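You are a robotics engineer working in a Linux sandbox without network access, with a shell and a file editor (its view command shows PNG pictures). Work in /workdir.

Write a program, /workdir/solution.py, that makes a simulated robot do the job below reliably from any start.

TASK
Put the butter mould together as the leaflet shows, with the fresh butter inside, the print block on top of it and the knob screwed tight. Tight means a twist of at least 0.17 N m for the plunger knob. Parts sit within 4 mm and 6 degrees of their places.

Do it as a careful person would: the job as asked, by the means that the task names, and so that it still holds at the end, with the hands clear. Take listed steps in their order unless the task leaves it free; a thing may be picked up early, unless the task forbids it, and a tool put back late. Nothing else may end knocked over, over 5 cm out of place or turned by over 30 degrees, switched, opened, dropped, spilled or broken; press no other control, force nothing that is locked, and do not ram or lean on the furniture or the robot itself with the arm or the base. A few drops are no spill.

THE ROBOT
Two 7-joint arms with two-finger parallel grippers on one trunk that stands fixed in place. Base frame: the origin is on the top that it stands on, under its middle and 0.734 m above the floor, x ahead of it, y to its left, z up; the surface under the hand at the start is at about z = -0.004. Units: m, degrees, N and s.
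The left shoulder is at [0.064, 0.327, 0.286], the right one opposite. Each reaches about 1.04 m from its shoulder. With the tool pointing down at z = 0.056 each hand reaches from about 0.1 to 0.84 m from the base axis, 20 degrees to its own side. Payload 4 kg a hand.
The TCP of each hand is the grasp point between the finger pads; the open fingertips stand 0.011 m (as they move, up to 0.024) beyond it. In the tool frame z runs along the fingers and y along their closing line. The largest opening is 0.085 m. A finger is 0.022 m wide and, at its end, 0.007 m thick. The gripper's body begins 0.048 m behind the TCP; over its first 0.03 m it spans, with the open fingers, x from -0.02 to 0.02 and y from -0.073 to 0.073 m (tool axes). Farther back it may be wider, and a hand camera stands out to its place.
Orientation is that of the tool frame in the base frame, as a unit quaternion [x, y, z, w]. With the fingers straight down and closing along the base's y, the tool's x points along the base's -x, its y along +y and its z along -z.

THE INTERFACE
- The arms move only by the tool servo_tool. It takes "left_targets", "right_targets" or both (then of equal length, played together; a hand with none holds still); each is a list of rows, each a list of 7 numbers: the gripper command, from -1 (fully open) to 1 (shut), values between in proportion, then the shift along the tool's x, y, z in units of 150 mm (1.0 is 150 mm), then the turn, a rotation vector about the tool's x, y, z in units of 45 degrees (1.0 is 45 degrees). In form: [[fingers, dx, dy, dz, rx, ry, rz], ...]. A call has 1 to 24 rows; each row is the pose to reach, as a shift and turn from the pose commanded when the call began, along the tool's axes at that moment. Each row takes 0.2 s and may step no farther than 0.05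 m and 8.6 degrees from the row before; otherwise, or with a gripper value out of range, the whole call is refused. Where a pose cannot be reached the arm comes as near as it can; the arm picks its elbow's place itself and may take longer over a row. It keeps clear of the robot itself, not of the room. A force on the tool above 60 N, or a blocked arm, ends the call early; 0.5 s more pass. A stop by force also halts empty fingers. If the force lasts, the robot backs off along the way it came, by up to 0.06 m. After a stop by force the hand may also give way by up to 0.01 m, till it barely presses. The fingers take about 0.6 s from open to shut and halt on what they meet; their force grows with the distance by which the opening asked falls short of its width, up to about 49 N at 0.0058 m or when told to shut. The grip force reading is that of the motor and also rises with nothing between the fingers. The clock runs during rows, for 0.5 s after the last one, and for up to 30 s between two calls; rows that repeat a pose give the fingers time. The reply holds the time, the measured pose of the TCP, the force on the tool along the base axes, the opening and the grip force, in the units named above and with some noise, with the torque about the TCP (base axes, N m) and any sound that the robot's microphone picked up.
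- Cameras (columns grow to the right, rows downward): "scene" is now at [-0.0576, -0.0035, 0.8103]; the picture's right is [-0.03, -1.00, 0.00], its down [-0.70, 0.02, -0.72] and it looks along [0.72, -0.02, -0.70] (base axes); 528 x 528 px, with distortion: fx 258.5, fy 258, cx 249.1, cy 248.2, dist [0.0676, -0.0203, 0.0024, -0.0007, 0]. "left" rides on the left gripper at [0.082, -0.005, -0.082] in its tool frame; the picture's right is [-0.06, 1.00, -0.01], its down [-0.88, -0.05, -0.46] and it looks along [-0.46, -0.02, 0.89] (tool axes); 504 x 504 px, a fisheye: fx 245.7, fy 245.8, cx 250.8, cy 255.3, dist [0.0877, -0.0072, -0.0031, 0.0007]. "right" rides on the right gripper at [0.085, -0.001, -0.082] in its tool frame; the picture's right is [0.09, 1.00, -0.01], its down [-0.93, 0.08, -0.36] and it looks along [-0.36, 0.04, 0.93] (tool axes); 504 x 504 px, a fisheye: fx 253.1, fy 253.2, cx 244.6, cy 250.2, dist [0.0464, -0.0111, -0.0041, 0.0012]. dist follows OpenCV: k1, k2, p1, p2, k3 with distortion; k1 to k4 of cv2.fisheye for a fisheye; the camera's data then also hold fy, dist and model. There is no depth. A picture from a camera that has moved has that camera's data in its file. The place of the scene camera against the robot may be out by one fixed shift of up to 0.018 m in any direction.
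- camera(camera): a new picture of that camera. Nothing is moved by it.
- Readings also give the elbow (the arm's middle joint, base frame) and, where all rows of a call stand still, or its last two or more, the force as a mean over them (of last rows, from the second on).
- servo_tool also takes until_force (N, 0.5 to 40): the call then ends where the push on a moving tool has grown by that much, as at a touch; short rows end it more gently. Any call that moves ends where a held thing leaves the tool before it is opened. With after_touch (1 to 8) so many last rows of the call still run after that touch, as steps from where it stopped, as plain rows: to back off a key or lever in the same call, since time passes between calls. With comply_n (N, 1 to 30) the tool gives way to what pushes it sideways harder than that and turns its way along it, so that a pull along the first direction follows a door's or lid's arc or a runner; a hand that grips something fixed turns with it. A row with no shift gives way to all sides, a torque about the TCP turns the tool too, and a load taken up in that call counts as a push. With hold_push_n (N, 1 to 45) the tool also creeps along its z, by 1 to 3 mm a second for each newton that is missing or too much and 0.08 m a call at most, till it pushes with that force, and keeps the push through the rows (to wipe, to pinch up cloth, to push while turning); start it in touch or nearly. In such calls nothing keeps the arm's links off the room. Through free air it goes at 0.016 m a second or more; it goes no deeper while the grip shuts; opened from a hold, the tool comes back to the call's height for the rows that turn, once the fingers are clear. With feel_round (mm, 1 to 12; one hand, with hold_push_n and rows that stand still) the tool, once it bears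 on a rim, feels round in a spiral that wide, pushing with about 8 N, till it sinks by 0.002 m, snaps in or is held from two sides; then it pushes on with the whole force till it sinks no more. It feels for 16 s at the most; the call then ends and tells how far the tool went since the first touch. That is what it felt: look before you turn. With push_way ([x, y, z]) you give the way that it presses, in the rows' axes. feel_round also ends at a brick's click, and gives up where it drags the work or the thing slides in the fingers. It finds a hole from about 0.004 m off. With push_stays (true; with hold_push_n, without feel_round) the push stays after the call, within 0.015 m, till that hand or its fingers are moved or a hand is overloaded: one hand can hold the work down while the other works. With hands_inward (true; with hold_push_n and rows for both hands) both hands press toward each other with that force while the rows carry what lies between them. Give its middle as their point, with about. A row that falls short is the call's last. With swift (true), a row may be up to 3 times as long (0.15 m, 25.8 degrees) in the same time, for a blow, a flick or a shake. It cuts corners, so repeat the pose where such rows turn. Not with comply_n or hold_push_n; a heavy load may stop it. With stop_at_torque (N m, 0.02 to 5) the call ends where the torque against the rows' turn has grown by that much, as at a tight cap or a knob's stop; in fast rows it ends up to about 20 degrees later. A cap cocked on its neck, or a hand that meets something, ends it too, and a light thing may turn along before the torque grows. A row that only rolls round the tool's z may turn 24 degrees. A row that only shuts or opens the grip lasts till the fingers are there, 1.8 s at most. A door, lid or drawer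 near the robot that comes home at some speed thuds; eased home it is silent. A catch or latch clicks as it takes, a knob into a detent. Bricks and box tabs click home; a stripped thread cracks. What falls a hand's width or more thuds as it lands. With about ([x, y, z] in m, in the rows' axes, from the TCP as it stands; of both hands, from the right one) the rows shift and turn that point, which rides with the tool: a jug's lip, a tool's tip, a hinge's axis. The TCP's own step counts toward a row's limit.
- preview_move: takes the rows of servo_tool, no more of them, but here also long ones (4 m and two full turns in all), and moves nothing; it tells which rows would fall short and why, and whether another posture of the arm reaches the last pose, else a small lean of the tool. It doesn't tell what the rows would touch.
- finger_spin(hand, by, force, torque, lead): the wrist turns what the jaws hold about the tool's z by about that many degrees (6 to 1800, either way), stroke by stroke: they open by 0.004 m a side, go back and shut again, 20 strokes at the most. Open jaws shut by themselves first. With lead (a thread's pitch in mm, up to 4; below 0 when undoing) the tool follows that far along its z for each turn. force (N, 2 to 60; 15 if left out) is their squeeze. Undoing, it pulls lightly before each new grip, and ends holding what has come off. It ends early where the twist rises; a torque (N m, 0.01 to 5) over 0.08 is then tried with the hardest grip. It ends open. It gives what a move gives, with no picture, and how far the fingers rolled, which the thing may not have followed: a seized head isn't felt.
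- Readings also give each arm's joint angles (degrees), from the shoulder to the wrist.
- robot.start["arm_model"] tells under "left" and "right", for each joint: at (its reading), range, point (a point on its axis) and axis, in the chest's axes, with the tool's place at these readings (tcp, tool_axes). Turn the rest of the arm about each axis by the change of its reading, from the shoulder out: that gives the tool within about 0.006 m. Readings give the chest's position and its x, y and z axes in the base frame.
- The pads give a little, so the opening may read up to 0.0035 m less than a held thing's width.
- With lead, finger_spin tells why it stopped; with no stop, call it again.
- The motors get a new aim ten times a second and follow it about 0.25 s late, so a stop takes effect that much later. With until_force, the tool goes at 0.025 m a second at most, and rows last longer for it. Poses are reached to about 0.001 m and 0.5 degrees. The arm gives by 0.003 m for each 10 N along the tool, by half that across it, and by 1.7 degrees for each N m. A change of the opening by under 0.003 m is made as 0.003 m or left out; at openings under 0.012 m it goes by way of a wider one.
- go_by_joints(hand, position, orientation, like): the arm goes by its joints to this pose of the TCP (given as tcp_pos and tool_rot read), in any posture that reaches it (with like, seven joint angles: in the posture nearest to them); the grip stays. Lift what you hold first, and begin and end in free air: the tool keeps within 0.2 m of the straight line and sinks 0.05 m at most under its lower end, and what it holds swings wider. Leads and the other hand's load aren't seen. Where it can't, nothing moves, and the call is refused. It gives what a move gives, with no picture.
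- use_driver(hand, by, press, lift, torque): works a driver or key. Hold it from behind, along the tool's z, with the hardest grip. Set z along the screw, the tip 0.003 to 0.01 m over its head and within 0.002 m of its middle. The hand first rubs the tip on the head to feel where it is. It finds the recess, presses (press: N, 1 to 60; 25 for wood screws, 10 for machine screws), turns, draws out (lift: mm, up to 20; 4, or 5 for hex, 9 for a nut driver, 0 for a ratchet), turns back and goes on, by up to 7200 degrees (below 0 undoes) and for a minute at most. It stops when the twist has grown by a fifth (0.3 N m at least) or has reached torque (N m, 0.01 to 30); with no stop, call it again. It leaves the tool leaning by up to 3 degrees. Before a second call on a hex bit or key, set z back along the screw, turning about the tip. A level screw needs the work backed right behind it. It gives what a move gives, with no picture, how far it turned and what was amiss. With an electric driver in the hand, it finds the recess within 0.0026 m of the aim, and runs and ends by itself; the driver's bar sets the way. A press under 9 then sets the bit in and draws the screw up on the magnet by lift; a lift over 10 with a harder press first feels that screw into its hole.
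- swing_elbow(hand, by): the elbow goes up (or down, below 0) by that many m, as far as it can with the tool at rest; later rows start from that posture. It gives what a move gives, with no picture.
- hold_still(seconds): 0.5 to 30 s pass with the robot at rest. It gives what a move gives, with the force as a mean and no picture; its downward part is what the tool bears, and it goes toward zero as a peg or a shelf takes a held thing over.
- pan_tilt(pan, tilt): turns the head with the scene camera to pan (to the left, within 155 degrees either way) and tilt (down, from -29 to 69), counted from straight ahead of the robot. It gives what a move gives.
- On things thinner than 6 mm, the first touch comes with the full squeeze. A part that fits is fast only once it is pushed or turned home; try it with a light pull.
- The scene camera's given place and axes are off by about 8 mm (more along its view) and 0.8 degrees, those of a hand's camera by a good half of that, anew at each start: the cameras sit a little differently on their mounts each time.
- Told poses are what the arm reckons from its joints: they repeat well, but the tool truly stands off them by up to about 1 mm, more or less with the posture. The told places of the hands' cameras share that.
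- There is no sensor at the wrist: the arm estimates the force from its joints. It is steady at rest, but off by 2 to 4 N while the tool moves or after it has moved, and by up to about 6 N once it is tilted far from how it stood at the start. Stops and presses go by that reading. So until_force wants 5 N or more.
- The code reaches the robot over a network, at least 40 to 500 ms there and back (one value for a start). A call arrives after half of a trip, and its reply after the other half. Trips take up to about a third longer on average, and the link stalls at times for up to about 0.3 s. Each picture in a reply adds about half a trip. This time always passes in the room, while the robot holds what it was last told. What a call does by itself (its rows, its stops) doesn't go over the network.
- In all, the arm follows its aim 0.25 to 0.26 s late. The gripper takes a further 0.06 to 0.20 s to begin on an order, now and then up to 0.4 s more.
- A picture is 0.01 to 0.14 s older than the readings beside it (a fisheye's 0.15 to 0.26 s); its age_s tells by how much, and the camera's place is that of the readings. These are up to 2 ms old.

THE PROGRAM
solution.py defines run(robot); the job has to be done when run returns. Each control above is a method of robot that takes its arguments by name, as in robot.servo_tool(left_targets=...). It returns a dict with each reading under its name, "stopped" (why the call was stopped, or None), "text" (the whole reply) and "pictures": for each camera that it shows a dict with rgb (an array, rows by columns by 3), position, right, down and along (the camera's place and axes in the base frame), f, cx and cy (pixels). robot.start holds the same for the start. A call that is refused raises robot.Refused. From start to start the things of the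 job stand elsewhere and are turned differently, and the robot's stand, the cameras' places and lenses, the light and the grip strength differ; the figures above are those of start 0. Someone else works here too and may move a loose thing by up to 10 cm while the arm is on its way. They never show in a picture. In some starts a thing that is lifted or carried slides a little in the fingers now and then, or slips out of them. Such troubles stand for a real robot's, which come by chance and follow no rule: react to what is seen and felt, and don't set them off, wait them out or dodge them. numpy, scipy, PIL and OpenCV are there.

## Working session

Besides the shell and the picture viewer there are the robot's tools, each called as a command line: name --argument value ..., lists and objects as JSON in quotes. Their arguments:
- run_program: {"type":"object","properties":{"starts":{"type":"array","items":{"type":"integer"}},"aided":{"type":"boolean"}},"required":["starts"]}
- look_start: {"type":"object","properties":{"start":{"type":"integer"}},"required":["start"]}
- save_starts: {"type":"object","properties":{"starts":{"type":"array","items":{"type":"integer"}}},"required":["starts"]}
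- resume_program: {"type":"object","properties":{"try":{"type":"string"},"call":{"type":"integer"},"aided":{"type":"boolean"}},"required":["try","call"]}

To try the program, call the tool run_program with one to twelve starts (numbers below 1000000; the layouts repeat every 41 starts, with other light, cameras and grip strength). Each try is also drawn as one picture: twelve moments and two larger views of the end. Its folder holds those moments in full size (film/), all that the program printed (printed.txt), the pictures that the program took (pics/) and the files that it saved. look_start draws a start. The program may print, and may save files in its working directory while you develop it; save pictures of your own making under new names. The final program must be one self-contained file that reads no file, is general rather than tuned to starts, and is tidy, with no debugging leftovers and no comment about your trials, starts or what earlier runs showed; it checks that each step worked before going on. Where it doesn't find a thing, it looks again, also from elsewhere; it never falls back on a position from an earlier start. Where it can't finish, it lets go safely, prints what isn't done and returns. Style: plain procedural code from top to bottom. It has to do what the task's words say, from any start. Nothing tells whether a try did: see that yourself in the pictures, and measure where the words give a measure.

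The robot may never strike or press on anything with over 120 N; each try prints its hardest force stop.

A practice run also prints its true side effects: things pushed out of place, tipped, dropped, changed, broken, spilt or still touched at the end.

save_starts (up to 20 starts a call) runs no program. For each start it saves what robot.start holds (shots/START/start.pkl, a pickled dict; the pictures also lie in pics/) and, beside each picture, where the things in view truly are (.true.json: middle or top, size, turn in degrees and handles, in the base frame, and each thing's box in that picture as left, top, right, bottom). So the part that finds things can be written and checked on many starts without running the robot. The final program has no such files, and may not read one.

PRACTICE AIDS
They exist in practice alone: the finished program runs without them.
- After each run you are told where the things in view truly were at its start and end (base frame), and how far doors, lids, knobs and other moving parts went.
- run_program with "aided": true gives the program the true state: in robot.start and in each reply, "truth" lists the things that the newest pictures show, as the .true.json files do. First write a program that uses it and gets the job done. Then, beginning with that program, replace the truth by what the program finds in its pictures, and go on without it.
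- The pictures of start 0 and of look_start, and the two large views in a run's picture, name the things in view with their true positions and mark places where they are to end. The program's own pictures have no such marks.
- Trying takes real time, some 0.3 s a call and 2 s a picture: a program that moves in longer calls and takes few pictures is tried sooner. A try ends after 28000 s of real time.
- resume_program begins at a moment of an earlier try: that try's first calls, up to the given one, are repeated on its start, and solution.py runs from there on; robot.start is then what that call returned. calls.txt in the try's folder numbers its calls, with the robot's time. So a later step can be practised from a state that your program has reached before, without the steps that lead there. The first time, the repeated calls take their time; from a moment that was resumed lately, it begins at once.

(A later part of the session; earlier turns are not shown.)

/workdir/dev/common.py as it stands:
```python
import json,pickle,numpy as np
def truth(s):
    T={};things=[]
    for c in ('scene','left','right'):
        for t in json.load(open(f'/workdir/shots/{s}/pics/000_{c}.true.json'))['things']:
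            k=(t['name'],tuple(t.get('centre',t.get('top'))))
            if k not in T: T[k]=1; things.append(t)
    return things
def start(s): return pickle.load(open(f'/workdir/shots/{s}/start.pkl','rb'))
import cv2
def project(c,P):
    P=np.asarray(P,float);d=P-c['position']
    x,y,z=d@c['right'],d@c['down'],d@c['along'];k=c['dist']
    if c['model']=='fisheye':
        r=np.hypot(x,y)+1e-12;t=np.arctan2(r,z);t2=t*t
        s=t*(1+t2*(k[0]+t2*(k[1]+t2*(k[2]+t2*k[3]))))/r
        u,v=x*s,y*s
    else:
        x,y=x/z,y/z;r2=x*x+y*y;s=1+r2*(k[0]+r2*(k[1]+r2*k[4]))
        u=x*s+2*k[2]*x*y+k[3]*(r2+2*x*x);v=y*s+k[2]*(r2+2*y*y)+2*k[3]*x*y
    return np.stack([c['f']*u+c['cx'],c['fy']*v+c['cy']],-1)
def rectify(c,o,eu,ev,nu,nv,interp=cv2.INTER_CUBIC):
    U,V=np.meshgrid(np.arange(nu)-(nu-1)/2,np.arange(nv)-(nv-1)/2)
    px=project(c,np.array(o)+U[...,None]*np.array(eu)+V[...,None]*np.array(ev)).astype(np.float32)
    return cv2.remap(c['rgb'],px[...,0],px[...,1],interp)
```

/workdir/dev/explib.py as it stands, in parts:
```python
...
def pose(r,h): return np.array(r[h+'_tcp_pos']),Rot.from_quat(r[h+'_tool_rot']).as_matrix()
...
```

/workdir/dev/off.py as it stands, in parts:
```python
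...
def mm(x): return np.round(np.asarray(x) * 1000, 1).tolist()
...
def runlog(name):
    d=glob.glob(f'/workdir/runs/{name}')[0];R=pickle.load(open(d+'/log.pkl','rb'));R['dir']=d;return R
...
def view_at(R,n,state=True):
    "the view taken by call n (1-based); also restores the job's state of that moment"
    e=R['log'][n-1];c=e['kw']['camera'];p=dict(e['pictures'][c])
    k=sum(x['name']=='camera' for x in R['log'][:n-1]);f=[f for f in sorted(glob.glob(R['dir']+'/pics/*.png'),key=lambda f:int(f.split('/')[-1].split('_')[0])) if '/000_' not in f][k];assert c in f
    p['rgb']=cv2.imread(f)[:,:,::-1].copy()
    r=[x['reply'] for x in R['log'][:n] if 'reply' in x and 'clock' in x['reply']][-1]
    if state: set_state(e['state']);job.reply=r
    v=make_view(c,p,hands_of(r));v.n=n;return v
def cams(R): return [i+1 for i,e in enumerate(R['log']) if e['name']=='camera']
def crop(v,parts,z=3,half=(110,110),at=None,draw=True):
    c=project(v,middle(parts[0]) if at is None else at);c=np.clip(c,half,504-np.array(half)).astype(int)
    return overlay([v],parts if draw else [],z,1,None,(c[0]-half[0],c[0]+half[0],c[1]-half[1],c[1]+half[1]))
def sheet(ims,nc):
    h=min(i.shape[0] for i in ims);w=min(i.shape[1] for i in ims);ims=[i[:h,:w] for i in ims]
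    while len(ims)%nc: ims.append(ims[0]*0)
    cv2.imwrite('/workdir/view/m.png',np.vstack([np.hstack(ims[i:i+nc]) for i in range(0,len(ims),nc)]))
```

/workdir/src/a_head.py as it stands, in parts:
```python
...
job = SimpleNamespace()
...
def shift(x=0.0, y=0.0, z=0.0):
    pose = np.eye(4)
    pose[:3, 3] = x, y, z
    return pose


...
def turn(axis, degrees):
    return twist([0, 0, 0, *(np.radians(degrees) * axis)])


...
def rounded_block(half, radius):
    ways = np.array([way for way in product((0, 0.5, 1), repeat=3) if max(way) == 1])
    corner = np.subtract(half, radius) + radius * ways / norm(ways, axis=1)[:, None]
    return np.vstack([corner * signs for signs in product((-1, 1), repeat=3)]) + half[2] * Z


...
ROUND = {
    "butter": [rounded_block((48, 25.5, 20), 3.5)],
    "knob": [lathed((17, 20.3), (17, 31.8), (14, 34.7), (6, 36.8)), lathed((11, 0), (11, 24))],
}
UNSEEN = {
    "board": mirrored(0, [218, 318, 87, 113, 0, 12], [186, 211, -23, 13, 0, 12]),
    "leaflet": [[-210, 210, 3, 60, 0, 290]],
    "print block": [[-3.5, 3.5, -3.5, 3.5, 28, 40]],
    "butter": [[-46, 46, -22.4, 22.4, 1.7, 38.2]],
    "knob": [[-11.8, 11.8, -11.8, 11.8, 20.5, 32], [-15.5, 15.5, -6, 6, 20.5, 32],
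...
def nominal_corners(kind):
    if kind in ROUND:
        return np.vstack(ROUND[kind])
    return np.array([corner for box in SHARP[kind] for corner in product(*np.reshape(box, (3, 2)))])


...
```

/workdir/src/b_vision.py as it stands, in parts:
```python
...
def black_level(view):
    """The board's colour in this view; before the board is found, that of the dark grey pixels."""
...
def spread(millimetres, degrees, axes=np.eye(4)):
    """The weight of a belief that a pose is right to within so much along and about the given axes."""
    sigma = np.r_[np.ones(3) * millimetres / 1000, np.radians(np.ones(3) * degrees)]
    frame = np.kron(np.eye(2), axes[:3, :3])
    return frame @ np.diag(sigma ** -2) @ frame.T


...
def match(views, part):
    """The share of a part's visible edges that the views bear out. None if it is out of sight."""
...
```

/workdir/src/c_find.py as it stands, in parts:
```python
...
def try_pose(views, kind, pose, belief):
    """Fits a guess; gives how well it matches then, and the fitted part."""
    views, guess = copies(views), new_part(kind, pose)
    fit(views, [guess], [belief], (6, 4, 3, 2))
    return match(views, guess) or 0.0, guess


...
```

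```bash
cd /workdir && cat dev/off.py; grep -v ' camera \[' runs/026_start34/log.txt | sed -n '/^329 /,/^410 /p' | cut -c1-200
```

```text
"offline harness: exec the src files and load survey logs"
import sys,glob,time; sys.path.insert(0,'/workdir/dev')
from common import truth,start,pickle
for f in sorted(glob.glob('/workdir/src/*.py')): exec(compile(open(f).read(),f,'exec'))
def mm(x): return np.round(np.asarray(x) * 1000, 1).tolist()
def delta(a, b):
    d = inv(a) @ b
    return "d%s r%s" % (mm(d[:3, 3]), np.round(np.degrees(rotation_vector(d)), 1).tolist())
VERBOSE=[True]
def dbg(*a):
    if VERBOSE[0]: print("    " + " ".join(("%.4g" % x if isinstance(x, float) else str(x)) for x in a).replace("np.float64", "").replace("np.float32", ""))
np.set_printoptions(precision=2,suppress=True,linewidth=170)
KIND={'mould base':'base','long mould side':'side','short mould end':'end','yoke':'yoke','print block':'print block','block of fresh butter':'butter','plunger knob':'knob','black work board':'board'}
def tpose(r,h):
    M=shift(*r[h+'_tcp_pos']);M[:3,:3]=Rotation.from_quat(r[h+'_tool_rot']).as_matrix();return M
def hands_of(r): return [(tpose(r,h),r[h+'_gripper_width']) for h in HANDS]
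def true_parts(T):
    out=[]
    for t in T:
        if t['name'] in KIND:
            k=KIND[t['name']];z=t['centre'][2] if k=='board' else t['centre'][2]-t['size'][2]/2
            out.append(new_part(k,shift(*t['centre'][:2],z)@turn(Z,t['yaw']+(90 if k in('end','yoke') else 0))))
    return out
def reset(): job.scale=0.97;job.mount={n:np.eye(4) for n in(*HANDS,'scene')};job.parts=[]
def load(s):
    L=pickle.load(open(glob.glob(f'/workdir/runs/00[56]_start{s}/log.pkl')[0],'rb'));reset()
    return [make_view(r['cam'],r['pictures'][r['cam']],hands_of(r['read'])) for r in L[:16]]
def overlay(views,parts,z=1.6,nc=2,out='/workdir/view/m.png',crop=None):
    ims=[]
    for v in views:
        im=cv2.resize(v.image.astype(np.uint8),None,fx=z,fy=z,interpolation=cv2.INTER_CUBIC)
        for p in parts:
            for a in project(v,visible_edges(v,p))[:,:2]: cv2.line(im,*[tuple(np.round(((q+.5)*z-.5)*8).astype(int)) for q in a],(255,0,255),1,cv2.LINE_AA,3)
        c=crop or (0,504,0,504);ims.append(im[int(c[2]*z):int(c[3]*z),int(c[0]*z):int(c[1]*z)])
    while len(ims)%nc: ims.append(ims[0]*0)
    M=np.vstack([np.hstack(ims[i:i+nc]) for i in range(0,len(ims),nc)])[:,:,::-1]
    if out: cv2.imwrite(out,M)
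    return M
SETS=(0,2,3,4,7,9,17,27,29,34,38)

def true_job(s):
    "job state from the saved truth of a start"
    reset();T=truth(s);job.scale=[t for t in T if t['name']=='mould base'][0]['size'][0]/.22;P=true_parts(T)
    job.base=[p for p in P if p.kind=='base'][0];job.board=new_part('board',job.base.pose@shift(0,-.06*job.scale));job.loose=[p for p in P if p.kind not in('board','base')]
    lf=[t for t in T if 'leaflet' in t['name']]
    job.leaflet=new_part('leaflet',shift(*lf[0]['centre'][:2],lf[0]['foot_top_z'][0]+.004)@turn(Z,lf[0]['yaw']+LEAFTURN)@shift(0,-.097)@turn(X,-29) if lf else None)
    job.parts=[job.board,job.leaflet,job.base,*job.loose];job.held={}
LEAFTURN=0
def runlog(name):
    d=glob.glob(f'/workdir/runs/{name}')[0];R=pickle.load(open(d+'/log.pkl','rb'));R['dir']=d;return R
def set_state(st):
    import copy
    vars(job).update(copy.deepcopy(st))
def view_at(R,n,state=True):
    "the view taken by call n (1-based); also restores the job's state of that moment"
    e=R['log'][n-1];c=e['kw']['camera'];p=dict(e['pictures'][c])
    k=sum(x['name']=='camera' for x in R['log'][:n-1]);f=[f for f in sorted(glob.glob(R['dir']+'/pics/*.png'),key=lambda f:int(f.split('/')[-1].split('_')[0])) if '/000_' not in f][k];assert c in f
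    p['rgb']=cv2.imread(f)[:,:,::-1].copy()
    r=[x['reply'] for x in R['log'][:n] if 'reply' in x and 'clock' in x['reply']][-1]
    if state: set_state(e['state']);job.reply=r
    v=make_view(c,p,hands_of(r));v.n=n;return v
def cams(R): return [i+1 for i,e in enumerate(R['log']) if e['name']=='camera']
def crop(v,parts,z=3,half=(110,110),at=None,draw=True):
    c=project(v,middle(parts[0]) if at is None else at);c=np.clip(c,half,504-np.array(half)).astype(int)
    return overlay([v],parts if draw else [],z,1,None,(c[0]-half[0],c[0]+half[0],c[1]-half[1],c[1]+half[1]))
def sheet(ims,nc):
    h=min(i.shape[0] for i in ims);w=min(i.shape[1] for i in ims);ims=[i[:h,:w] for i in ims]
    while len(ims)%nc: ims.append(ims[0]*0)
    cv2.imwrite('/workdir/view/m.png',np.vstack([np.hstack(ims[i:i+nc]) for i in range(0,len(ims),nc)]))
329 t658.9 go_by r  p[445.6, -226.2, 144.5] F[0.3, 0.3, -1.3] w85.3 g0.1 q[15, 24, 0, 110, 0, 46, -12]
332 t667.4 go_by r  p[460.6, -217.2, 144.8] F[-1.6, -0.6, 0.0] w85.3 g0.1 q[17, 26, 2, 106, -1, 48, -132]
    examine butter [456.0, -225.7, 30.8] 0.55(0) 0.34(81)
    examined butter 0.551 [456.1, -225.6, 30.2] 0.5965
335 t670.5 servo r  p[461.1, -217.3, 190.2] F[0.0, 0.9, -1.1] w85.3 g0.2
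336 t672.8 go_by r  p[451.9, -87.1, 220.6] F[-0.4, 0.5, -1.0] w85.3 g0.1 q[31, 25, 0, 91, 0, 64, -141]
339 t679.9 go_by r  p[502.7, -62.6, 220.7] F[-0.8, 1.1, -0.9] w85.3 g0.1 q[31, 32, 0, 79, 0, 69, -51]
342 t686.6 go_by r  p[478.4, -11.5, 220.7] F[-1.0, -0.8, 0.5] w85.3 g0.0 q[36, 33, -1, 77, 1, 70, 33]
345 t694.4 go_by r  p[427.6, -36.2, 219.8] F[-0.3, 0.9, -0.5] w85.3 g0.0 q[39, 26, 1, 89, 0, 65, 122]
    seek butter [465.2, -49.6, 9.2] 0.86[ 0.456 -0.226  0.029] 0.76[ 0.456 -0.226  0.029] 0.76[ 0.456 -0.226  0.029]
348 t705.8 go_by r  p[461.2, -234.8, 145.3] F[0.2, 1.7, -2.0] w85.3 g0.1 q[12, 25, -2, 107, 1, 48, 109]
351 t714.4 go_by r  p[445.9, -226.6, 144.3] F[-0.7, 0.0, -0.2] w85.3 g0.0 q[15, 24, 0, 110, -1, 46, -11]
354 t722.9 go_by r  p[461.1, -217.3, 144.8] F[0.6, 1.4, -0.7] w85.3 g0.1 q[17, 26, 2, 106, -1, 48, -132]
    examine butter [456.0, -225.9, 29.2] 0.57(0) 0.31(87)
    examined butter 0.5693 [456.1, -225.8, 30.1] 0.5073
357 t726.0 servo r  p[460.2, -216.8, 190.4] F[0.2, 0.6, -1.0] w85.3 g0.2
358 t733.6 go_by r  p[419.3, -440.1, 380.3] F[0.6, 0.9, -0.9] w85.3 g0.0 q[-18, 8, -1, 84, 0, 87, 0]
359 t740.7 go_by l  p[688.9, 214.3, 220.0] F[-0.9, -2.3, 0.0] w85.3 g0.1 q[11, 51, 2, 43, -2, 86, -122]
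362 t747.7 go_by l  p[717.5, 198.4, 219.9] F[-1.9, -2.2, -2.8] w85.3 g0.0 q[11, 58, 0, 28, 0, 94, -34]
365 t754.5 go_by l  p[708.5, 144.1, 220.1] F[-0.7, -1.1, -2.3] w85.3 g0.0 q[16, 59, -2, 25, 1, 96, 51]
368 t761.5 go_by l  p[667.6, 162.2, 220.2] F[-1.0, -1.4, -2.5] w85.3 g0.1 q[14, 49, -4, 47, 3, 84, 141]
    seek butter [704.4, 177.7, 9.2]
371 t779.5 go_by l  p[420.1, 479.5, 379.6] F[-0.4, -0.4, -2.8] w85.3 g0.1 q[-21, 10, 2, 82, 0, 88, 0]
372 t786.2 go_by r  p[193.8, -253.1, 220.0] F[0.2, 1.2, 0.3] w85.3 g0.0 q[28, -16, -1, 137, 0, 59, 114]
375 t792.9 go_by r  p[249.6, -244.7, 220.0] F[-0.8, 1.3, -0.9] w85.3 g0.0 q[22, -7, -2, 131, 0, 57, 31]
378 t799.2 go_by r  p[258.2, -300.7, 219.8] F[0.3, 0.9, 0.2] w85.3 g0.0 q[5, -8, -2, 132, -1, 57, -44]
381 t806.2 go_by r  p[202.1, -308.7, 219.8] F[-0.4, 1.8, -0.4] w85.3 g0.0 q[5, -18, -2, 138, -1, 60, -133]
    seek butter [225.9, -276.9, 9.2] 0.85[ 0.457 -0.226  0.029] 0.75[ 0.457 -0.226  0.029] 0.75[ 0.456 -0.226  0.029]
384 t818.1 go_by r  p[461.4, -216.7, 144.5] F[-0.3, -0.3, -0.7] w85.3 g0.1 q[16, 26, 0, 106, 0, 48, -133]
387 t826.6 go_by r  p[447.1, -226.0, 144.7] F[0.1, 0.8, -0.1] w85.3 g0.1 q[14, 24, -1, 109, 1, 47, -13]
390 t835.2 go_by r  p[461.9, -234.0, 144.3] F[-0.9, 0.2, -0.2] w85.3 g0.1 q[12, 26, -2, 107, 1, 48, 108]
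    examine butter [456.5, -225.8, 29.0] 0.54(0) 0.34(104)
    examined butter 0.5404 [456.2, -225.7, 30.2] 0.6202
    sits ('butter', 0, 0, 30, 0) [33.7, -218.7, -29.3] d[126.0, 181.9, -29.3] r[0.0, -0.0, -85.1]
393 t840.9 go_by l  p[537.0, 191.5, 254.0] F[-0.1, 1.9, 0.0] w85.3 g0.1 q[-1, 38, 0, 70, -27, 90, -55]
    pick butter right cost 3.72 [456.2, -225.8, 29.2] d[-9.4, 0.0, 45.4] r[0.0, 180.0, 0.0] 0.07379
394 t850.0 go_by r  p[463.6, -232.0, 190.3] F[-0.4, 2.0, 1.0] w85.3 g0.0 q[15, 22, 2, 103, -1, 56, -54]
    track butter *0.49 d[-0.1, 0.0, 0.0] r[0.0, 0.0, 0.4] | 0.49 
397 t853.3 servo r  p[462.8, -231.8, 95.1] F[-0.7, 1.2, -0.3] w85.3 g0.0
    track butter *0.72 d[0.2, 0.3, 0.0] r[0.0, -0.0, -0.5] | 0.71 
400 t856.4 servo r  p[462.6, -231.7, 84.9] F[-0.3, 1.0, 0.1] w74.5 g0.1
401 t858.7 servo r {'until_force': 8} p[463.0, -232.2, 54.6] F[0.0, 1.7, 0.3] w74.5 g0.0
402 t859.9 servo r  p[463.1, -232.2, 54.9] F[0.1, 1.7, 0.3] w53.1 g0.0
403 t864.9 servo r  p[462.9, -232.1, 55.0] F[-0.2, 1.2, -0.1] w48.1 g0.1 ['stopped in row 20 (right hand): the held thing left the tool; the commanded pose is now the measured one']
    grip butter 49.8 48.1 0.1
404 t866.0 servo r  p[462.9, -232.0, 55.1] F[-0.2, 1.2, -0.1] w52.8 g0.1
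405 t870.8 servo r  p[462.9, -232.0, 55.0] F[-0.2, 1.3, -0.1] w46.7 g0.0
    grip butter 49.8 46.7 0
406 t871.9 servo r  p[462.9, -232.0, 55.0] F[-0.2, 1.3, -0.1] w52.8 g0.0
407 t876.7 servo r  p[462.9, -232.0, 55.0] F[-0.2, 1.3, -0.1] w46.7 g0.1
    grip butter 49.8 46.7 0.1
408 t877.9 servo r  p[462.9, -232.0, 55.0] F[-0.2, 1.3, -0.1] w52.8 g0.0
409 t882.7 servo r  p[462.9, -232.0, 55.0] F[-0.2, 1.3, -0.1] w46.7 g0.0
    grip butter 49.8 46.7 0
    TROUBLE the fingers missed the butter
410 t883.8 servo r  p[462.9, -232.0, 55.0] F[-0.2, 1.2, -0.1] w56.0 g0.2
```

```bash
cd /workdir && grep -n "butter" runs/026_start19/log.txt | cut -c1-260 | tail -50
```

```text
508:    examine butter [672.8, -54.4, 27.8] 0.61(0) 0.41(100)
509:    examined butter 0.6115 [673.3, -53.2, 28.1] 0.1228
510:    sits ('butter', 0, 0, 30, 0) [185.4, -50.6, -29.8] d[61.1, 182.2, -29.8] r[-0.0, 0.0, -77.9]
512:    pick butter right cost 4.29 [673.3, -53.2, 27.0] d[9.5, 0.0, 45.7] r[0.0, 180.0, 0.0] 0.07462
515:    track butter *0.29 d[-0.1, 0.3, 0.0] r[-0.0, 0.0, 0.2] | 0.30 
516:    TROUBLE the butter is not where it was
526:    seek butter [673.3, -53.2, 27.0] 0.74[ 0.673 -0.053  0.029] 0.64[ 0.673 -0.053  0.029] 0.64[ 0.673 -0.053  0.029]
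533:    examine butter [673.1, -53.4, 28.6] 0.60(0) 0.39(104)
534:    examined butter 0.6048 [673.3, -53.3, 28.0] 0.5666
544:    seek butter [546.6, 2.3, 6.8] 0.78[ 0.673 -0.054  0.028] 0.69[ 0.673 -0.054  0.027] 0.68[ 0.673 -0.054  0.028]
551:    examine butter [672.9, -53.7, 28.0] 0.62(0) 0.37(95)
552:    examined butter 0.6258 [673.3, -53.2, 28.1] 0.571
566:    examine butter [369.7, -205.4, 28.5] 0.12(4) 0.16(81)
567:    examined butter 0.157 [368.1, -208.8, 30.0] 84.01
579:    seek butter [527.5, 331.7, 6.8] 0.94[ 0.674 -0.054  0.027]
587:    examine butter [674.4, -54.2, 27.4] 0.65(0) 0.21(96)
588:    examined butter 0.6521 [673.3, -53.1, 28.0] 0.6255
598:    seek butter [565.7, -327.2, 6.8] 0.86[ 0.673 -0.054  0.027]
605:    examine butter [672.9, -53.5, 27.0] 0.62(0) 0.40(105)
606:    examined butter 0.6252 [673.3, -53.2, 27.9] 0.6168
607:    sits ('butter', 0, 0, 30, 0) [185.3, -50.4, -29.8] d[60.9, 182.1, -29.8] r[-0.0, 0.0, -78.2]
610:    pick butter left cost 4.88 [673.2, -53.0, 27.0] d[2.7, 0.0, 47.5] r[-0.0, -168.0, -0.0] 0.07462
613:    track butter *0.34 d[0.5, 1.0, 0.0] r[0.0, 0.0, -0.2] | 0.34 
614:    TROUBLE the butter is not where it was
624:    seek butter [673.2, -53.0, 27.0] 0.65[ 0.673 -0.055  0.029] 0.55[ 0.673 -0.055  0.029] 0.55[ 0.673 -0.055  0.029]
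631:    examine butter [673.1, -54.7, 28.9] 0.48(1) 0.34(94)
632:    examined butter 0.4773 [673.1, -54.8, 28.7] 1.118
642:    seek butter [546.6, 2.3, 6.8] 0.73[ 0.673 -0.054  0.029] 0.64[ 0.673 -0.054  0.029] 0.64[ 0.673 -0.054  0.029]
649:    examine butter [672.7, -53.8, 28.8] 0.46(0) 0.36(93)
650:    examined butter 0.4608 [673.0, -54.6, 29.0] 0.9628
660:    seek butter [527.5, 331.7, 6.8] 0.74[ 0.672 -0.053  0.028]
668:    examine butter [671.5, -52.7, 27.9] 0.62(0) 0.30(101)
669:    examined butter 0.6163 [673.3, -53.3, 28.1] 0.3976
679:    seek butter [565.7, -327.2, 6.8] 0.94[ 0.673 -0.054  0.028]
686:    examine butter [673.0, -53.9, 27.7] 0.65(0) 0.29(100)
687:    examined butter 0.657 [673.1, -53.4, 27.9] 0.2305
688:    sits ('butter', 0, 0, 30, 0) [185.2, -50.7, -29.8] d[61.2, 182.0, -29.8] r[-0.0, 0.0, -77.9]
691:    pick butter left cost 6.38 [673.1, -53.3, 27.0] d[19.1, 0.0, 45.7] r[0.0, 180.0, 0.0] 0.07462
694:    track butter *0.37 d[0.0, 0.6, 0.0] r[0.0, 0.0, -0.3] | 0.37 
697:    track butter *0.57 d[0.4, 0.6, -0.0] r[-0.0, 0.0, 0.2] | 0.57 
702:    grip butter 50.6 49.7 2.4
709:    track butter 0.28  | 0.64  | *0.64 d[5.9, 0.4, -5.8] r[-0.0, -10.5, -0.2]
715:    track butter 0.43  | *0.51 d[-5.8, -0.4, 3.4] r[-0.0, 2.8, -0.0] | 0.48 
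716:    track butter 0.43  | *0.51 d[-5.8, -0.4, 3.4] r[-0.0, 2.8, -0.0] | 0.48 
721:    lowered butter stop 32.5 short 51.9 d[-3.5, -0.0, 51.9] r[-0.2, 0.3, -0.1]
725:    track butter 0.31  | *0.38 d[-0.6, 2.3, -2.1] r[0.0, -11.0, -0.2] | 0.28 
726:    track butter 0.31  | 0.38  | *0.76 d[34.9, -0.6, -17.5] r[0.3, -44.8, -0.0]
731:    lowered butter stop 27 short 27.2 d[-0.7, -0.3, 27.2] r[0.1, -0.3, -0.1]
739:    track butter *0.92 d[1.8, 0.2, -1.2] r[-0.1, -0.3, 0.4] | 0.92 
740:    sits ('butter', 0, 0, 30, 0) [0.4, 1.0, -1.2] d[1.1, -0.5, -1.2] r[-0.1, -0.3, 0.4]
```

```bash
cd /workdir/dev && cat > t30.py <<'EOF'
from off import *
R=runlog('026_start34');ims=[]
C=cams(R)
for n in [c for c in C if 310<c<313]+[c for c in C if 326<c<335]+[c for c in C if 394<c<400]+[c for c in C if 415<c<435][:6]:
    v=view_at(R,n);b=[p for p in job.loose if p.kind=='butter'][0]
    if b.pose is None: b.pose=last
    last=b.pose
    print(n,match([v],b),black_level(v))
    ims.append(crop(v,[b],2,(110,110),draw=False))
sheet(ims,4)
EOF
python3 t30.py
```

```text
312 0.4424422024913608 [94.04 91.88 93.96]
328 0.6067784914386402 [86.59 84.47 86.17]
331 0.4712228713082239 [94.28 91.25 93.25]
334 0.5501231342304965 [89.81 87.7  89.28]
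396 0.4779403990009151 [94.82 92.75 94.33]
399 0.570754288624381 [88.11 85.77 87.23]
417 0.24151547772165913 [93.53 91.5  92.68]
420 0.2699459988338238 [93.97 92.46 94.02]
423 0.2713363166185862 [82.91 80.99 83.47]
426 0.21115362818486186 [82.99 80.31 82.25]
429 0.1986248070943191 [79.09 76.97 79.02]
432 0.17304590987355872 [84.35 81.48 82.12]
```

View /workdir/view/m.png

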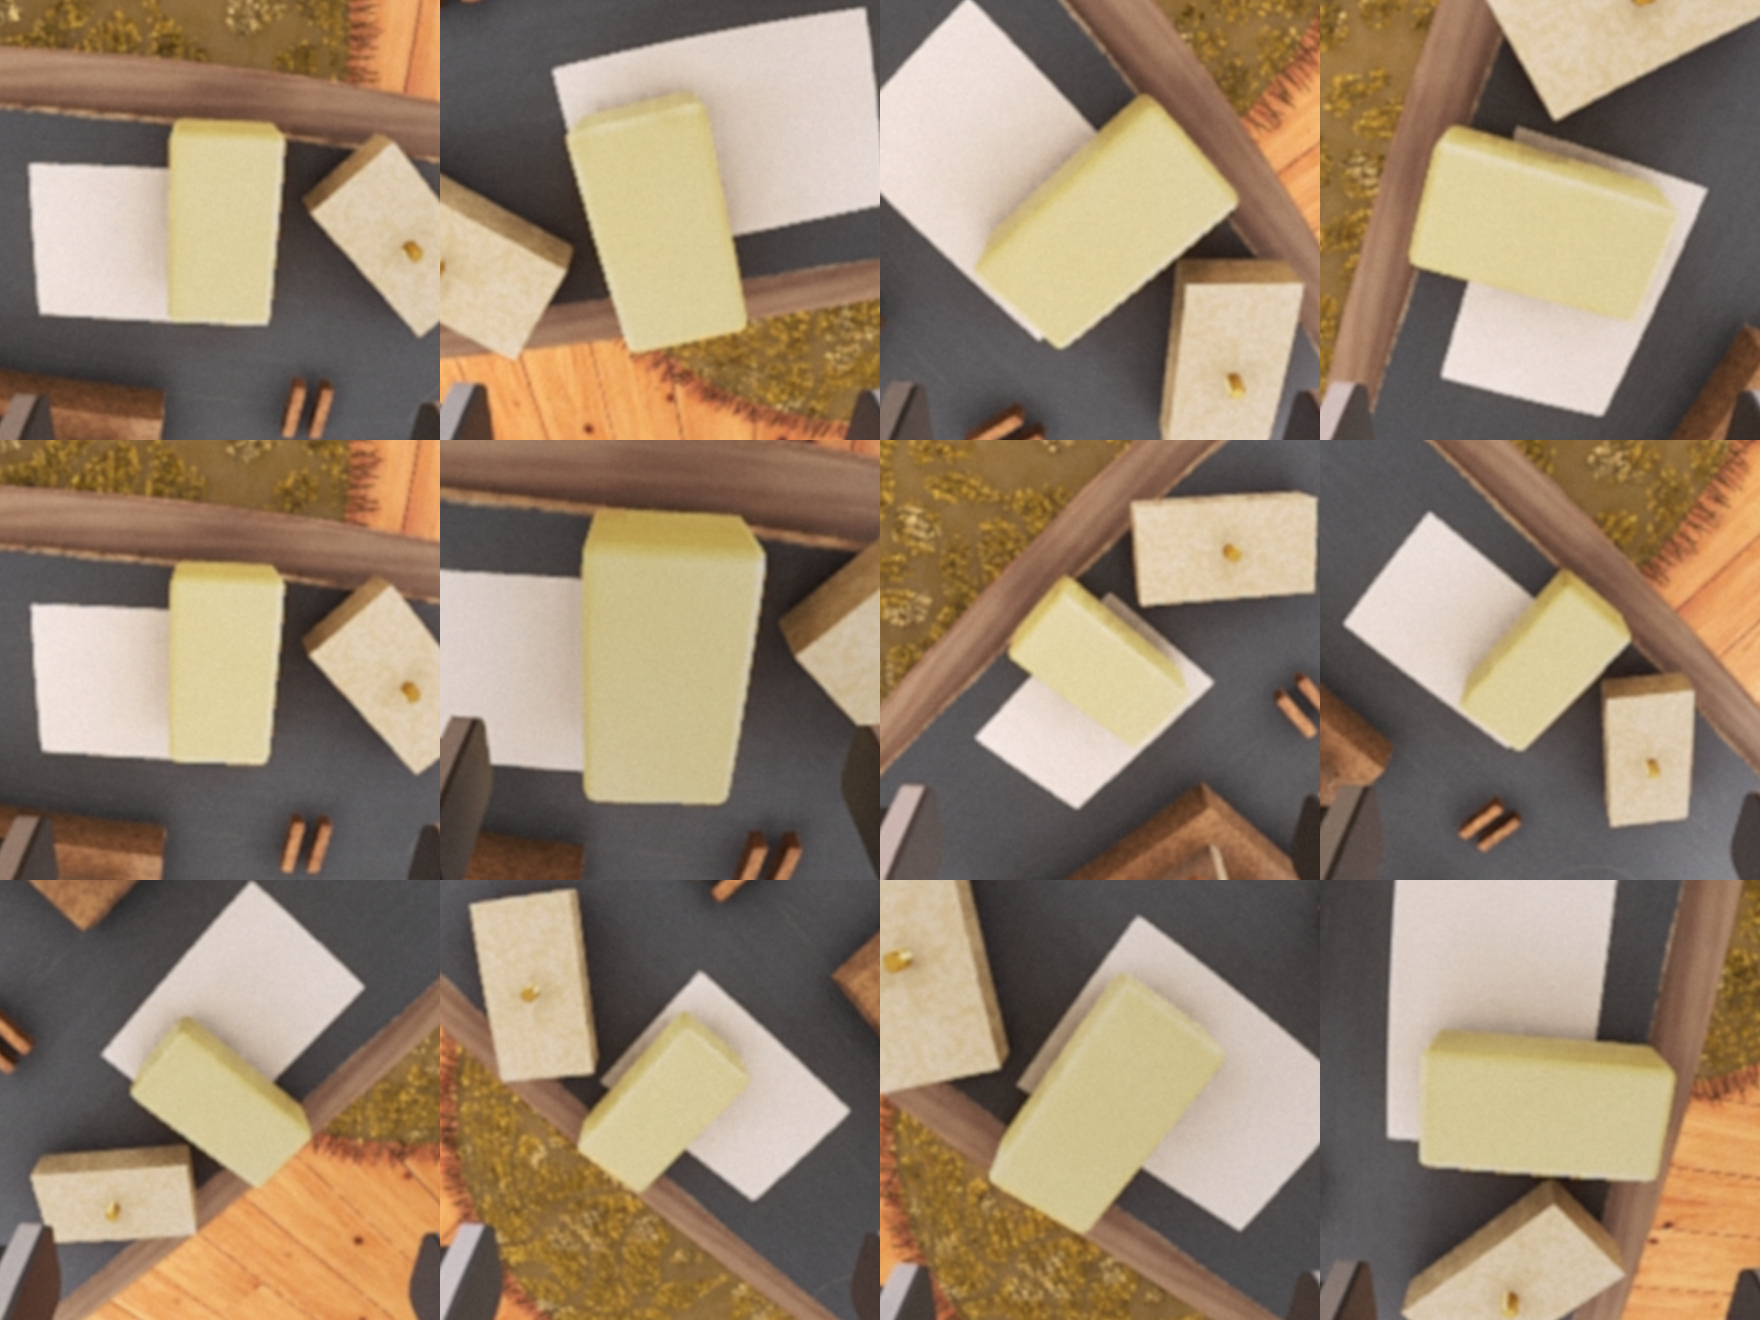

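```bash
cd /workdir/dev && cat > t31.py <<'EOF'
from off import *
for s in range(40):
    T=truth(s)
    b=[t for t in T if t['name']=='block of fresh butter'];m=[t for t in T if t['name']=='mould base']
    if b and m:
        sc=m[0]['size'][0]/.22
        print(s,round(sc,4),np.round(np.array(b[0]['size'])*1000/sc,1))
EOF
python3 t31.py | awk 'NR%4==1 || $1==34 || $1==19'; cd ..; for d in runs/02[2-6]*; do echo $d $(grep "grip butter" $d/log.txt | tr -s ' ' | tr '\n' ';' | sed 's/grip butter//g') $(grep "pick butter" $d/log.txt | sed 's/.*d\[/d[/' | tail -1); done; cat runs/026_start34/printed.txt | head -20; ls runs/026_start34
```

```text
0 0.9955 [95.4 51.2 40.2]
4 0.9727 [96.6 51.4 40.1]
8 0.9909 [95.9 50.5 40.4]
12 0.9682 [96.1 50.6 40.3]
16 0.9636 [95.5 50.8 40.5]
19 0.9909 [95.9 51.5 40.4]
20 0.9682 [96.1 50.6 40.3]
24 0.9364 [96.1 51.3 40.6]
28 0.9318 [95.5 50.4 39.7]
32 0.9682 [96.1 50.6 40.3]
34 0.9727 [95.6 51.4 40.1]
36 0.9909 [95.9 51.5 40.4]
runs/022_start1
runs/023_start11
runs/024_start0 50.8 49.6 1.9; 50.8 49.2 2.5; d[-0.0, 0.0, 45.7] r[0.0, 180.0, 0.0] 0.07475
runs/024_start1 49.2 47.6 2; 49.2 47.2 3.5; d[-0.0, 0.0, 45.3] r[0.0, 180.0, 0.0] 0.07325
runs/024_start11 47.9 46.4 2.2; d[-0.0, 0.0, 44.9] r[0.0, 180.0, 0.0] 0.07191
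runs/024_start12 49.5 47.6 3.2; d[0.0, -0.0, 45.3] r[-180.0, 0.0, 0.0] 0.07346
runs/024_start2 49.8 48.3 3.3; 49.8 48.9 1.9; 49.8 48.3 3.3; d[0.0, -0.0, 45.4] r[-180.0, 0.0, 0.0] 0.07377
runs/024_start3 48.9 47.5 2.2; d[0.0, -0.0, 45.2] r[-180.0, 0.0, 0.0] 0.07289
runs/024_start7
runs/024_start8 50.5 48.8 3.4; d[0.0, -0.0, 45.7] r[-180.0, 0.0, 0.0] 0.07449
runs/025_start11 47.9 46.4 3; d[-0.0, 0.0, 44.9] r[0.0, 180.0, 0.0] 0.07192
runs/025_start15 47.3 45.9 2.8; d[-0.0, 0.0, 44.7] r[0.0, 180.0, 0.0] 0.07128
runs/025_start17 47.1 46.1 2.5; d[-0.0, 0.0, 44.6] r[0.0, 180.0, 0.0] 0.07111
runs/025_start19
runs/025_start26 50.7 49.8 2.5; d[-0.0, 0.0, 45.7] r[0.0, 180.0, 0.0] 0.0747
runs/025_start27 49.9 48.5 3.7; d[-0.0, 0.0, 45.5] r[0.0, 180.0, 0.0] 0.07395
runs/025_start28 47.6 45.6 3.3; d[0.0, -0.0, 44.8] r[-180.0, 0.0, 0.0] 0.07155
runs/025_start3 48.9 47.5 1.7; 48.9 47.3 3.2; d[0.0, -0.0, 45.2] r[-180.0, 0.0, 0.0] 0.0729
runs/025_start38 47.7 46.7 2.3; d[-2.8, 0.0, 46.6] r[0.0, 168.0, 0.0] 0.0557
runs/025_start7 49.2 47.6 3.6; d[0.0, -0.0, 45.2] r[-180.0, 0.0, 0.0] 0.07315
runs/026_start1 49.2 47.6 2.9; d[-0.0, 0.0, 45.3] r[0.0, 180.0, 0.0] 0.07324
runs/026_start16 49.3 47.2 3.6; d[-0.0, 0.0, 45.3] r[0.0, 180.0, 0.0] 0.07326
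runs/026_start19 50.6 49.7 2.4; d[19.1, 0.0, 45.7] r[0.0, 180.0, 0.0] 0.07462
runs/026_start20 49.4 47.9 2.8; d[-0.0, 0.0, 45.3] r[0.0, 180.0, 0.0] 0.07341
runs/026_start26 50.7 49 2.3; d[-0.0, 0.0, 45.7] r[0.0, 180.0, 0.0] 0.07468
runs/026_start34 49.8 48.1 0.1; 49.8 46.7 0; 49.8 46.7 0.1; 49.8 46.7 0; d[-9.4, 0.0, 45.4] r[0.0, 180.0, 0.0] 0.07379
runs/026_start39 49.4 48.3 2.6; d[0.0, -0.0, 45.3] r[-180.0, 0.0, 0.0] 0.07343
runs/026_start7 49.1 47.9 2.5; d[0.0, -0.0, 45.2] r[-180.0, 0.0, 0.0] 0.07314
Setback: the butter is not where it was.
Setback: the fingers missed the butter.
Setback: the right arm finds no way to [ 0.19 -0.28  0.22].
Setback: the butter is not to be found.
Setback: the butter is not to be found.
Setback: the butter is not to be found.
Not done: butter not in its place, print block not in its place, knob not in its place, knob not tight.
cpu 175 calls 655
calls.txt
film
film.png
log.pkl
log.txt
pics
printed.txt
solution.py
```

```bash
cd /workdir; ls dev; ls runs | sed 's/_start.*//' | uniq -c | tr '\n' ' '
```

```text
build.py
cal.pkl
common.py
dims.py
drops.py
e1.py
e2.py
e3.py
ed.py
explib.py
found.pkl
geo.py
kin0.py
lay.py
leaf.py
lows.py
mont.py
moves.py
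off.py
r11.sh
show.py
slides.py
support.py
t.py
t1.py
t10.py
t11.py
t12.py
t13.py
t14.py
t15.py
t16.py
t17.py
t18.py
t19.py
t2.py
t20.py
t21.py
t22.py
t3.py
t30.py
t31.py
t4.py
t5.py
t6.py
t7.py
t8.py
t9.py
tab.py
tab.txt
tr.py
wrap.py
x1.py
x2.py
x3.py
      1 003       1 004       2 005      10 006       3 007       4 008       1 009       4 010       8 011       1 012       1 013       1 014      12 015       4 016       1 017       8 018       1 019       1 020       1 021       1 022       1 023       8 024      10 025       8 026 
```

```bash
cd /workdir/dev && cat > t32.py <<'EOF'
from off import *
R=runlog('026_start34')
for n in range(401,406):
    e=R['log'][n-1];print(n,e['name'],[round((1-r[0])/2*85,2) for r in e['kw']['right_targets']]);print(e['reply'].get('text','')[:900] if 'text' in e['reply'] else e['reply'])
C=cams(R)
for rng in ((326,335),(424,434)):
  vs=[view_at(R,c) for c in C if rng[0]<c<rng[1]]
  b=[p for p in job.loose if p.kind=='butter'][0]
  for w in (26.5,26,25.5,25,24.5,24,23.5,23,22.5,22,21):
   for h,l in ((20,48),):
    ROUND['butter']=[rounded_block((l,w,h),3.5)];nominal_corners.cache_clear();UNSEEN['butter']=[[-40,40,-15,15,3,30]]
    s,g=try_pose(vs,'butter',shift(.4561,-.2259,.0097)@turn(Z,138.6),spread(3,3))
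    print(rng,w,h,round(s,2),mm(g.pose[:3,3]))
EOF
python3 t32.py
```

```text
401 servo_tool [73.79, 73.79, 73.79, 73.79, 73.79, 73.79, 73.79, 73.79]
clock: 858.7
left_tcp_pos: [0.5371, 0.1919, 0.2543]
left_tool_rot: [0.832, 0.482, -0.239, 0.136]
left_wrist_force: [-0.1, 2.2, 0.2]
left_torque: [-0.12, 0.03, 0.26]
left_gripper_width: 0.0853
left_finger_force: 0.0
left_joint angles: [-0.6, 38.4, -0.3, 69.8, -26.8, 89.5, -55.2]
left_elbow: [0.321, 0.3381, 0.615]
right_tcp_pos: [0.463, -0.2322, 0.0546]
right_tool_rot: [0.935, -0.355, 0.001, 0.0]
right_wrist_force: [0.0, 1.7, 0.3]
right_torque: [-0.22, -0.14, -0.02]
right_gripper_width: 0.0745
right_finger_force: 0.0
right_joint angles: [13.8, 35.5, 0.4, 111.7, -0.3, 32.8, -54.8]
right_elbow: [0.299, -0.2769, 0.628]
right joints allow a turn about the tool's z of: [180.0, -290.0]
chest position: [-0.0002, 0.0002, 0.2858]
chest axes: [[1.0, 0.0, 0.0], [0.0, 1.0, 0.0], [0.0, 0.0, 1.0]]
head pan, tilt: [0.0, 58.1]
402 servo_tool [53.59]
clock: 859.9
left_tcp_pos: [0.5371, 0.1919, 0.2543]
left_tool_rot: [0.832, 0.482, -0.239, 0.136]
left_wrist_force: [0.0, 2.1, 0.1]
left_mean force: [-0.09, 2.05, 0.13]
left_torque: [-0.11, 0.05, 0.26]
left_gripper_width: 0.0853
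left_finger_force: 0.0
left_joint angles: [-0.6, 38.4, -0.3, 69.8, -26.8, 89.5, -55.2]
left_elbow: [0.321, 0.3381, 0.615]
right_tcp_pos: [0.4631, -0.2322, 0.0549]
right_tool_rot: [0.935, -0.355, 0.001, 0.0]
right_wrist_force: [0.1, 1.7, 0.3]
right_mean force: [0.13, 1.74, 0.28]
right_torque: [-0.24, -0.09, -0.02]
right_gripper_width: 0.0531
right_finger_force: 0.0
right_joint angles: [13.8, 35.4, 0.4, 111.8, -0.3, 32.8, -54.8]
right_elbow: [0.2981, -0.277, 0.6289]
right joints allow a turn about the tool's z of: [180.0, -290.0]
chest position: [-0.0002, 0.0002, 0.2858]
chest axes: [[1.0, 0.0, 0.0], [0.0, 1.0, 0.0], [0.0, 0.0, 1.0]]
head pan, tilt: [0.0, 58.1]
403 servo_tool [53.29, 52.99, 52.69, 52.39, 52.09, 51.79, 51.49, 51.19, 50.89, 50.59, 50.29, 49.99, 49.69, 49.39, 49.09, 48.79, 48.49, 48.19, 47.89, 47.59]
clock: 864.9
left_tcp_pos: [0.5371, 0.1919, 0.2543]
left_tool_rot: [0.832, 0.482, -0.239, 0.136]
left_wrist_force: [-0.2, 1.9, 0.1]
left_mean force: [-0.09, 2.03, 0.14]
left_torque: [-0.1, 0.04, 0.26]
left_gripper_width: 0.0853
left_finger_force: 0.1
left_joint angles: [-0.6, 38.4, -0.3, 69.8, -26.8, 89.5, -55.2]
left_elbow: [0.321, 0.3381, 0.615]
right_tcp_pos: [0.4629, -0.2321, 0.055]
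right_tool_rot: [0.935, -0.355, 0.002, 0.0]
right_wrist_force: [-0.2, 1.2, -0.1]
right_mean force: [0.09, 1.7, 0.4]
right_torque: [0.12, 0.09, -0.08]
right_gripper_width: 0.0481
right_finger_force: 0.1
right_joint angles: [13.9, 35.4, 0.5, 111.9, -0.3, 32.6, -54.9]
right_elbow: [0.2981, -0.277, 0.6289]
right joints allow a turn about the tool's z of: [180.0, -290.0]
chest position: [-0.0002, 0.0002, 0.2858]
chest axes: [[1.0, 0.0, 0.0], [0.0, 1.0, 0.0], [0.0, 0.0, 1.0]]
head pan, tilt: [0.0, 58.1]
stopped
404 servo_tool [53.29]
clock: 866.0
left_tcp_pos: [0.5371, 0.1919, 0.2543]
left_tool_rot: [0.832, 0.482, -0.239, 0.136]
left_wrist_force: [-0.1, 2.1, 0.2]
left_mean force: [-0.09, 2.05, 0.18]
left_torque: [-0.12, 0.04, 0.26]
left_gripper_width: 0.0853
left_finger_force: 0.0
left_joint angles: [-0.6, 38.4, -0.3, 69.8, -26.8, 89.5, -55.2]
left_elbow: [0.321, 0.3381, 0.615]
right_tcp_pos: [0.4629, -0.232, 0.0551]
right_tool_rot: [0.935, -0.355, 0.002, 0.0]
right_wrist_force: [-0.2, 1.2, -0.1]
right_mean force: [-0.22, 1.24, -0.09]
right_torque: [0.12, 0.08, -0.07]
right_gripper_width: 0.0528
right_finger_force: 0.1
right_joint angles: [13.9, 35.4, 0.5, 111.9, -0.3, 32.6, -54.8]
right_elbow: [0.2981, -0.277, 0.6289]
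right joints allow a turn about the tool's z of: [180.0, -290.0]
chest position: [-0.0002, 0.0002, 0.2858]
chest axes: [[1.0, 0.0, 0.0], [0.0, 1.0, 0.0], [0.0, 0.0, 1.0]]
head pan, tilt: [0.0, 58.1]
405 servo_tool [52.99, 52.69, 52.39, 52.09, 51.79, 51.49, 51.19, 50.89, 50.59, 50.29, 49.99, 49.69, 49.39, 49.09, 48.79, 48.49, 48.19, 47.89, 47.59, 47.29]
clock: 870.8
left_tcp_pos: [0.5371, 0.1919, 0.2543]
left_tool_rot: [0.832, 0.482, -0.239, 0.136]
left_wrist_force: [-0.1, 2.0, 0.1]
left_mean force: [-0.1, 2.01, 0.18]
left_torque: [-0.11, 0.05, 0.26]
left_gripper_width: 0.0853
left_finger_force: 0.1
left_joint angles: [-0.6, 38.4, -0.3, 69.8, -26.8, 89.5, -55.2]
left_elbow: [0.321, 0.3381, 0.615]
right_tcp_pos: [0.4629, -0.232, 0.055]
right_tool_rot: [0.935, -0.355, 0.002, 0.0]
right_wrist_force: [-0.2, 1.3, -0.1]
right_mean force: [-0.21, 1.26, -0.08]
right_torque: [0.12, 0.08, -0.07]
right_gripper_width: 0.0467
right_finger_force: 0.0
right_joint angles: [13.9, 35.4, 0.5, 111.9, -0.3, 32.6, -54.8]
right_elbow: [0.2981, -0.277, 0.6289]
right joints allow a turn about the tool's z of: [180.0, -290.0]
chest position: [-0.0002, 0.0002, 0.2858]
chest axes: [[1.0, 0.0, 0.0], [0.0, 1.0, 0.0], [0.0, 0.0, 1.0]]
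head pan, tilt: [0.0, 58.1]
(326, 335) 26.5 20 0.51 [456.7, -226.0, 6.6]
(326, 335) 26 20 0.54 [456.3, -225.7, 8.9]
(326, 335) 25.5 20 0.55 [455.9, -225.5, 10.6]
(326, 335) 25 20 0.53 [455.6, -225.4, 12.5]
(326, 335) 24.5 20 0.47 [455.1, -225.2, 14.8]
(326, 335) 24 20 0.4 [455.6, -225.5, 15.0]
(326, 335) 23.5 20 0.36 [455.8, -226.0, 14.2]
(326, 335) 23 20 0.33 [456.4, -225.8, 13.2]
(326, 335) 22.5 20 0.3 [457.2, -224.7, 12.7]
(326, 335) 22 20 0.33 [457.5, -224.1, 13.1]
(326, 335) 21 20 0.3 [458.3, -223.2, 13.8]
(424, 434) 26.5 20 0.42 [459.3, -226.6, 3.9]
(424, 434) 26 20 0.37 [458.6, -226.0, 5.6]
(424, 434) 25.5 20 0.44 [458.2, -226.2, 5.6]
(424, 434) 25 20 0.51 [457.9, -226.5, 5.7]
(424, 434) 24.5 20 0.63 [457.1, -226.2, 7.6]
(424, 434) 24 20 0.64 [456.2, -225.7, 10.1]
(424, 434) 23.5 20 0.59 [455.2, -225.0, 13.1]
(424, 434) 23 20 0.58 [454.1, -224.3, 16.0]
(424, 434) 22.5 20 0.55 [453.5, -224.0, 17.9]
(424, 434) 22 20 0.48 [453.2, -224.3, 18.6]
(424, 434) 21 20 0.36 [454.6, -229.1, 13.1]
```

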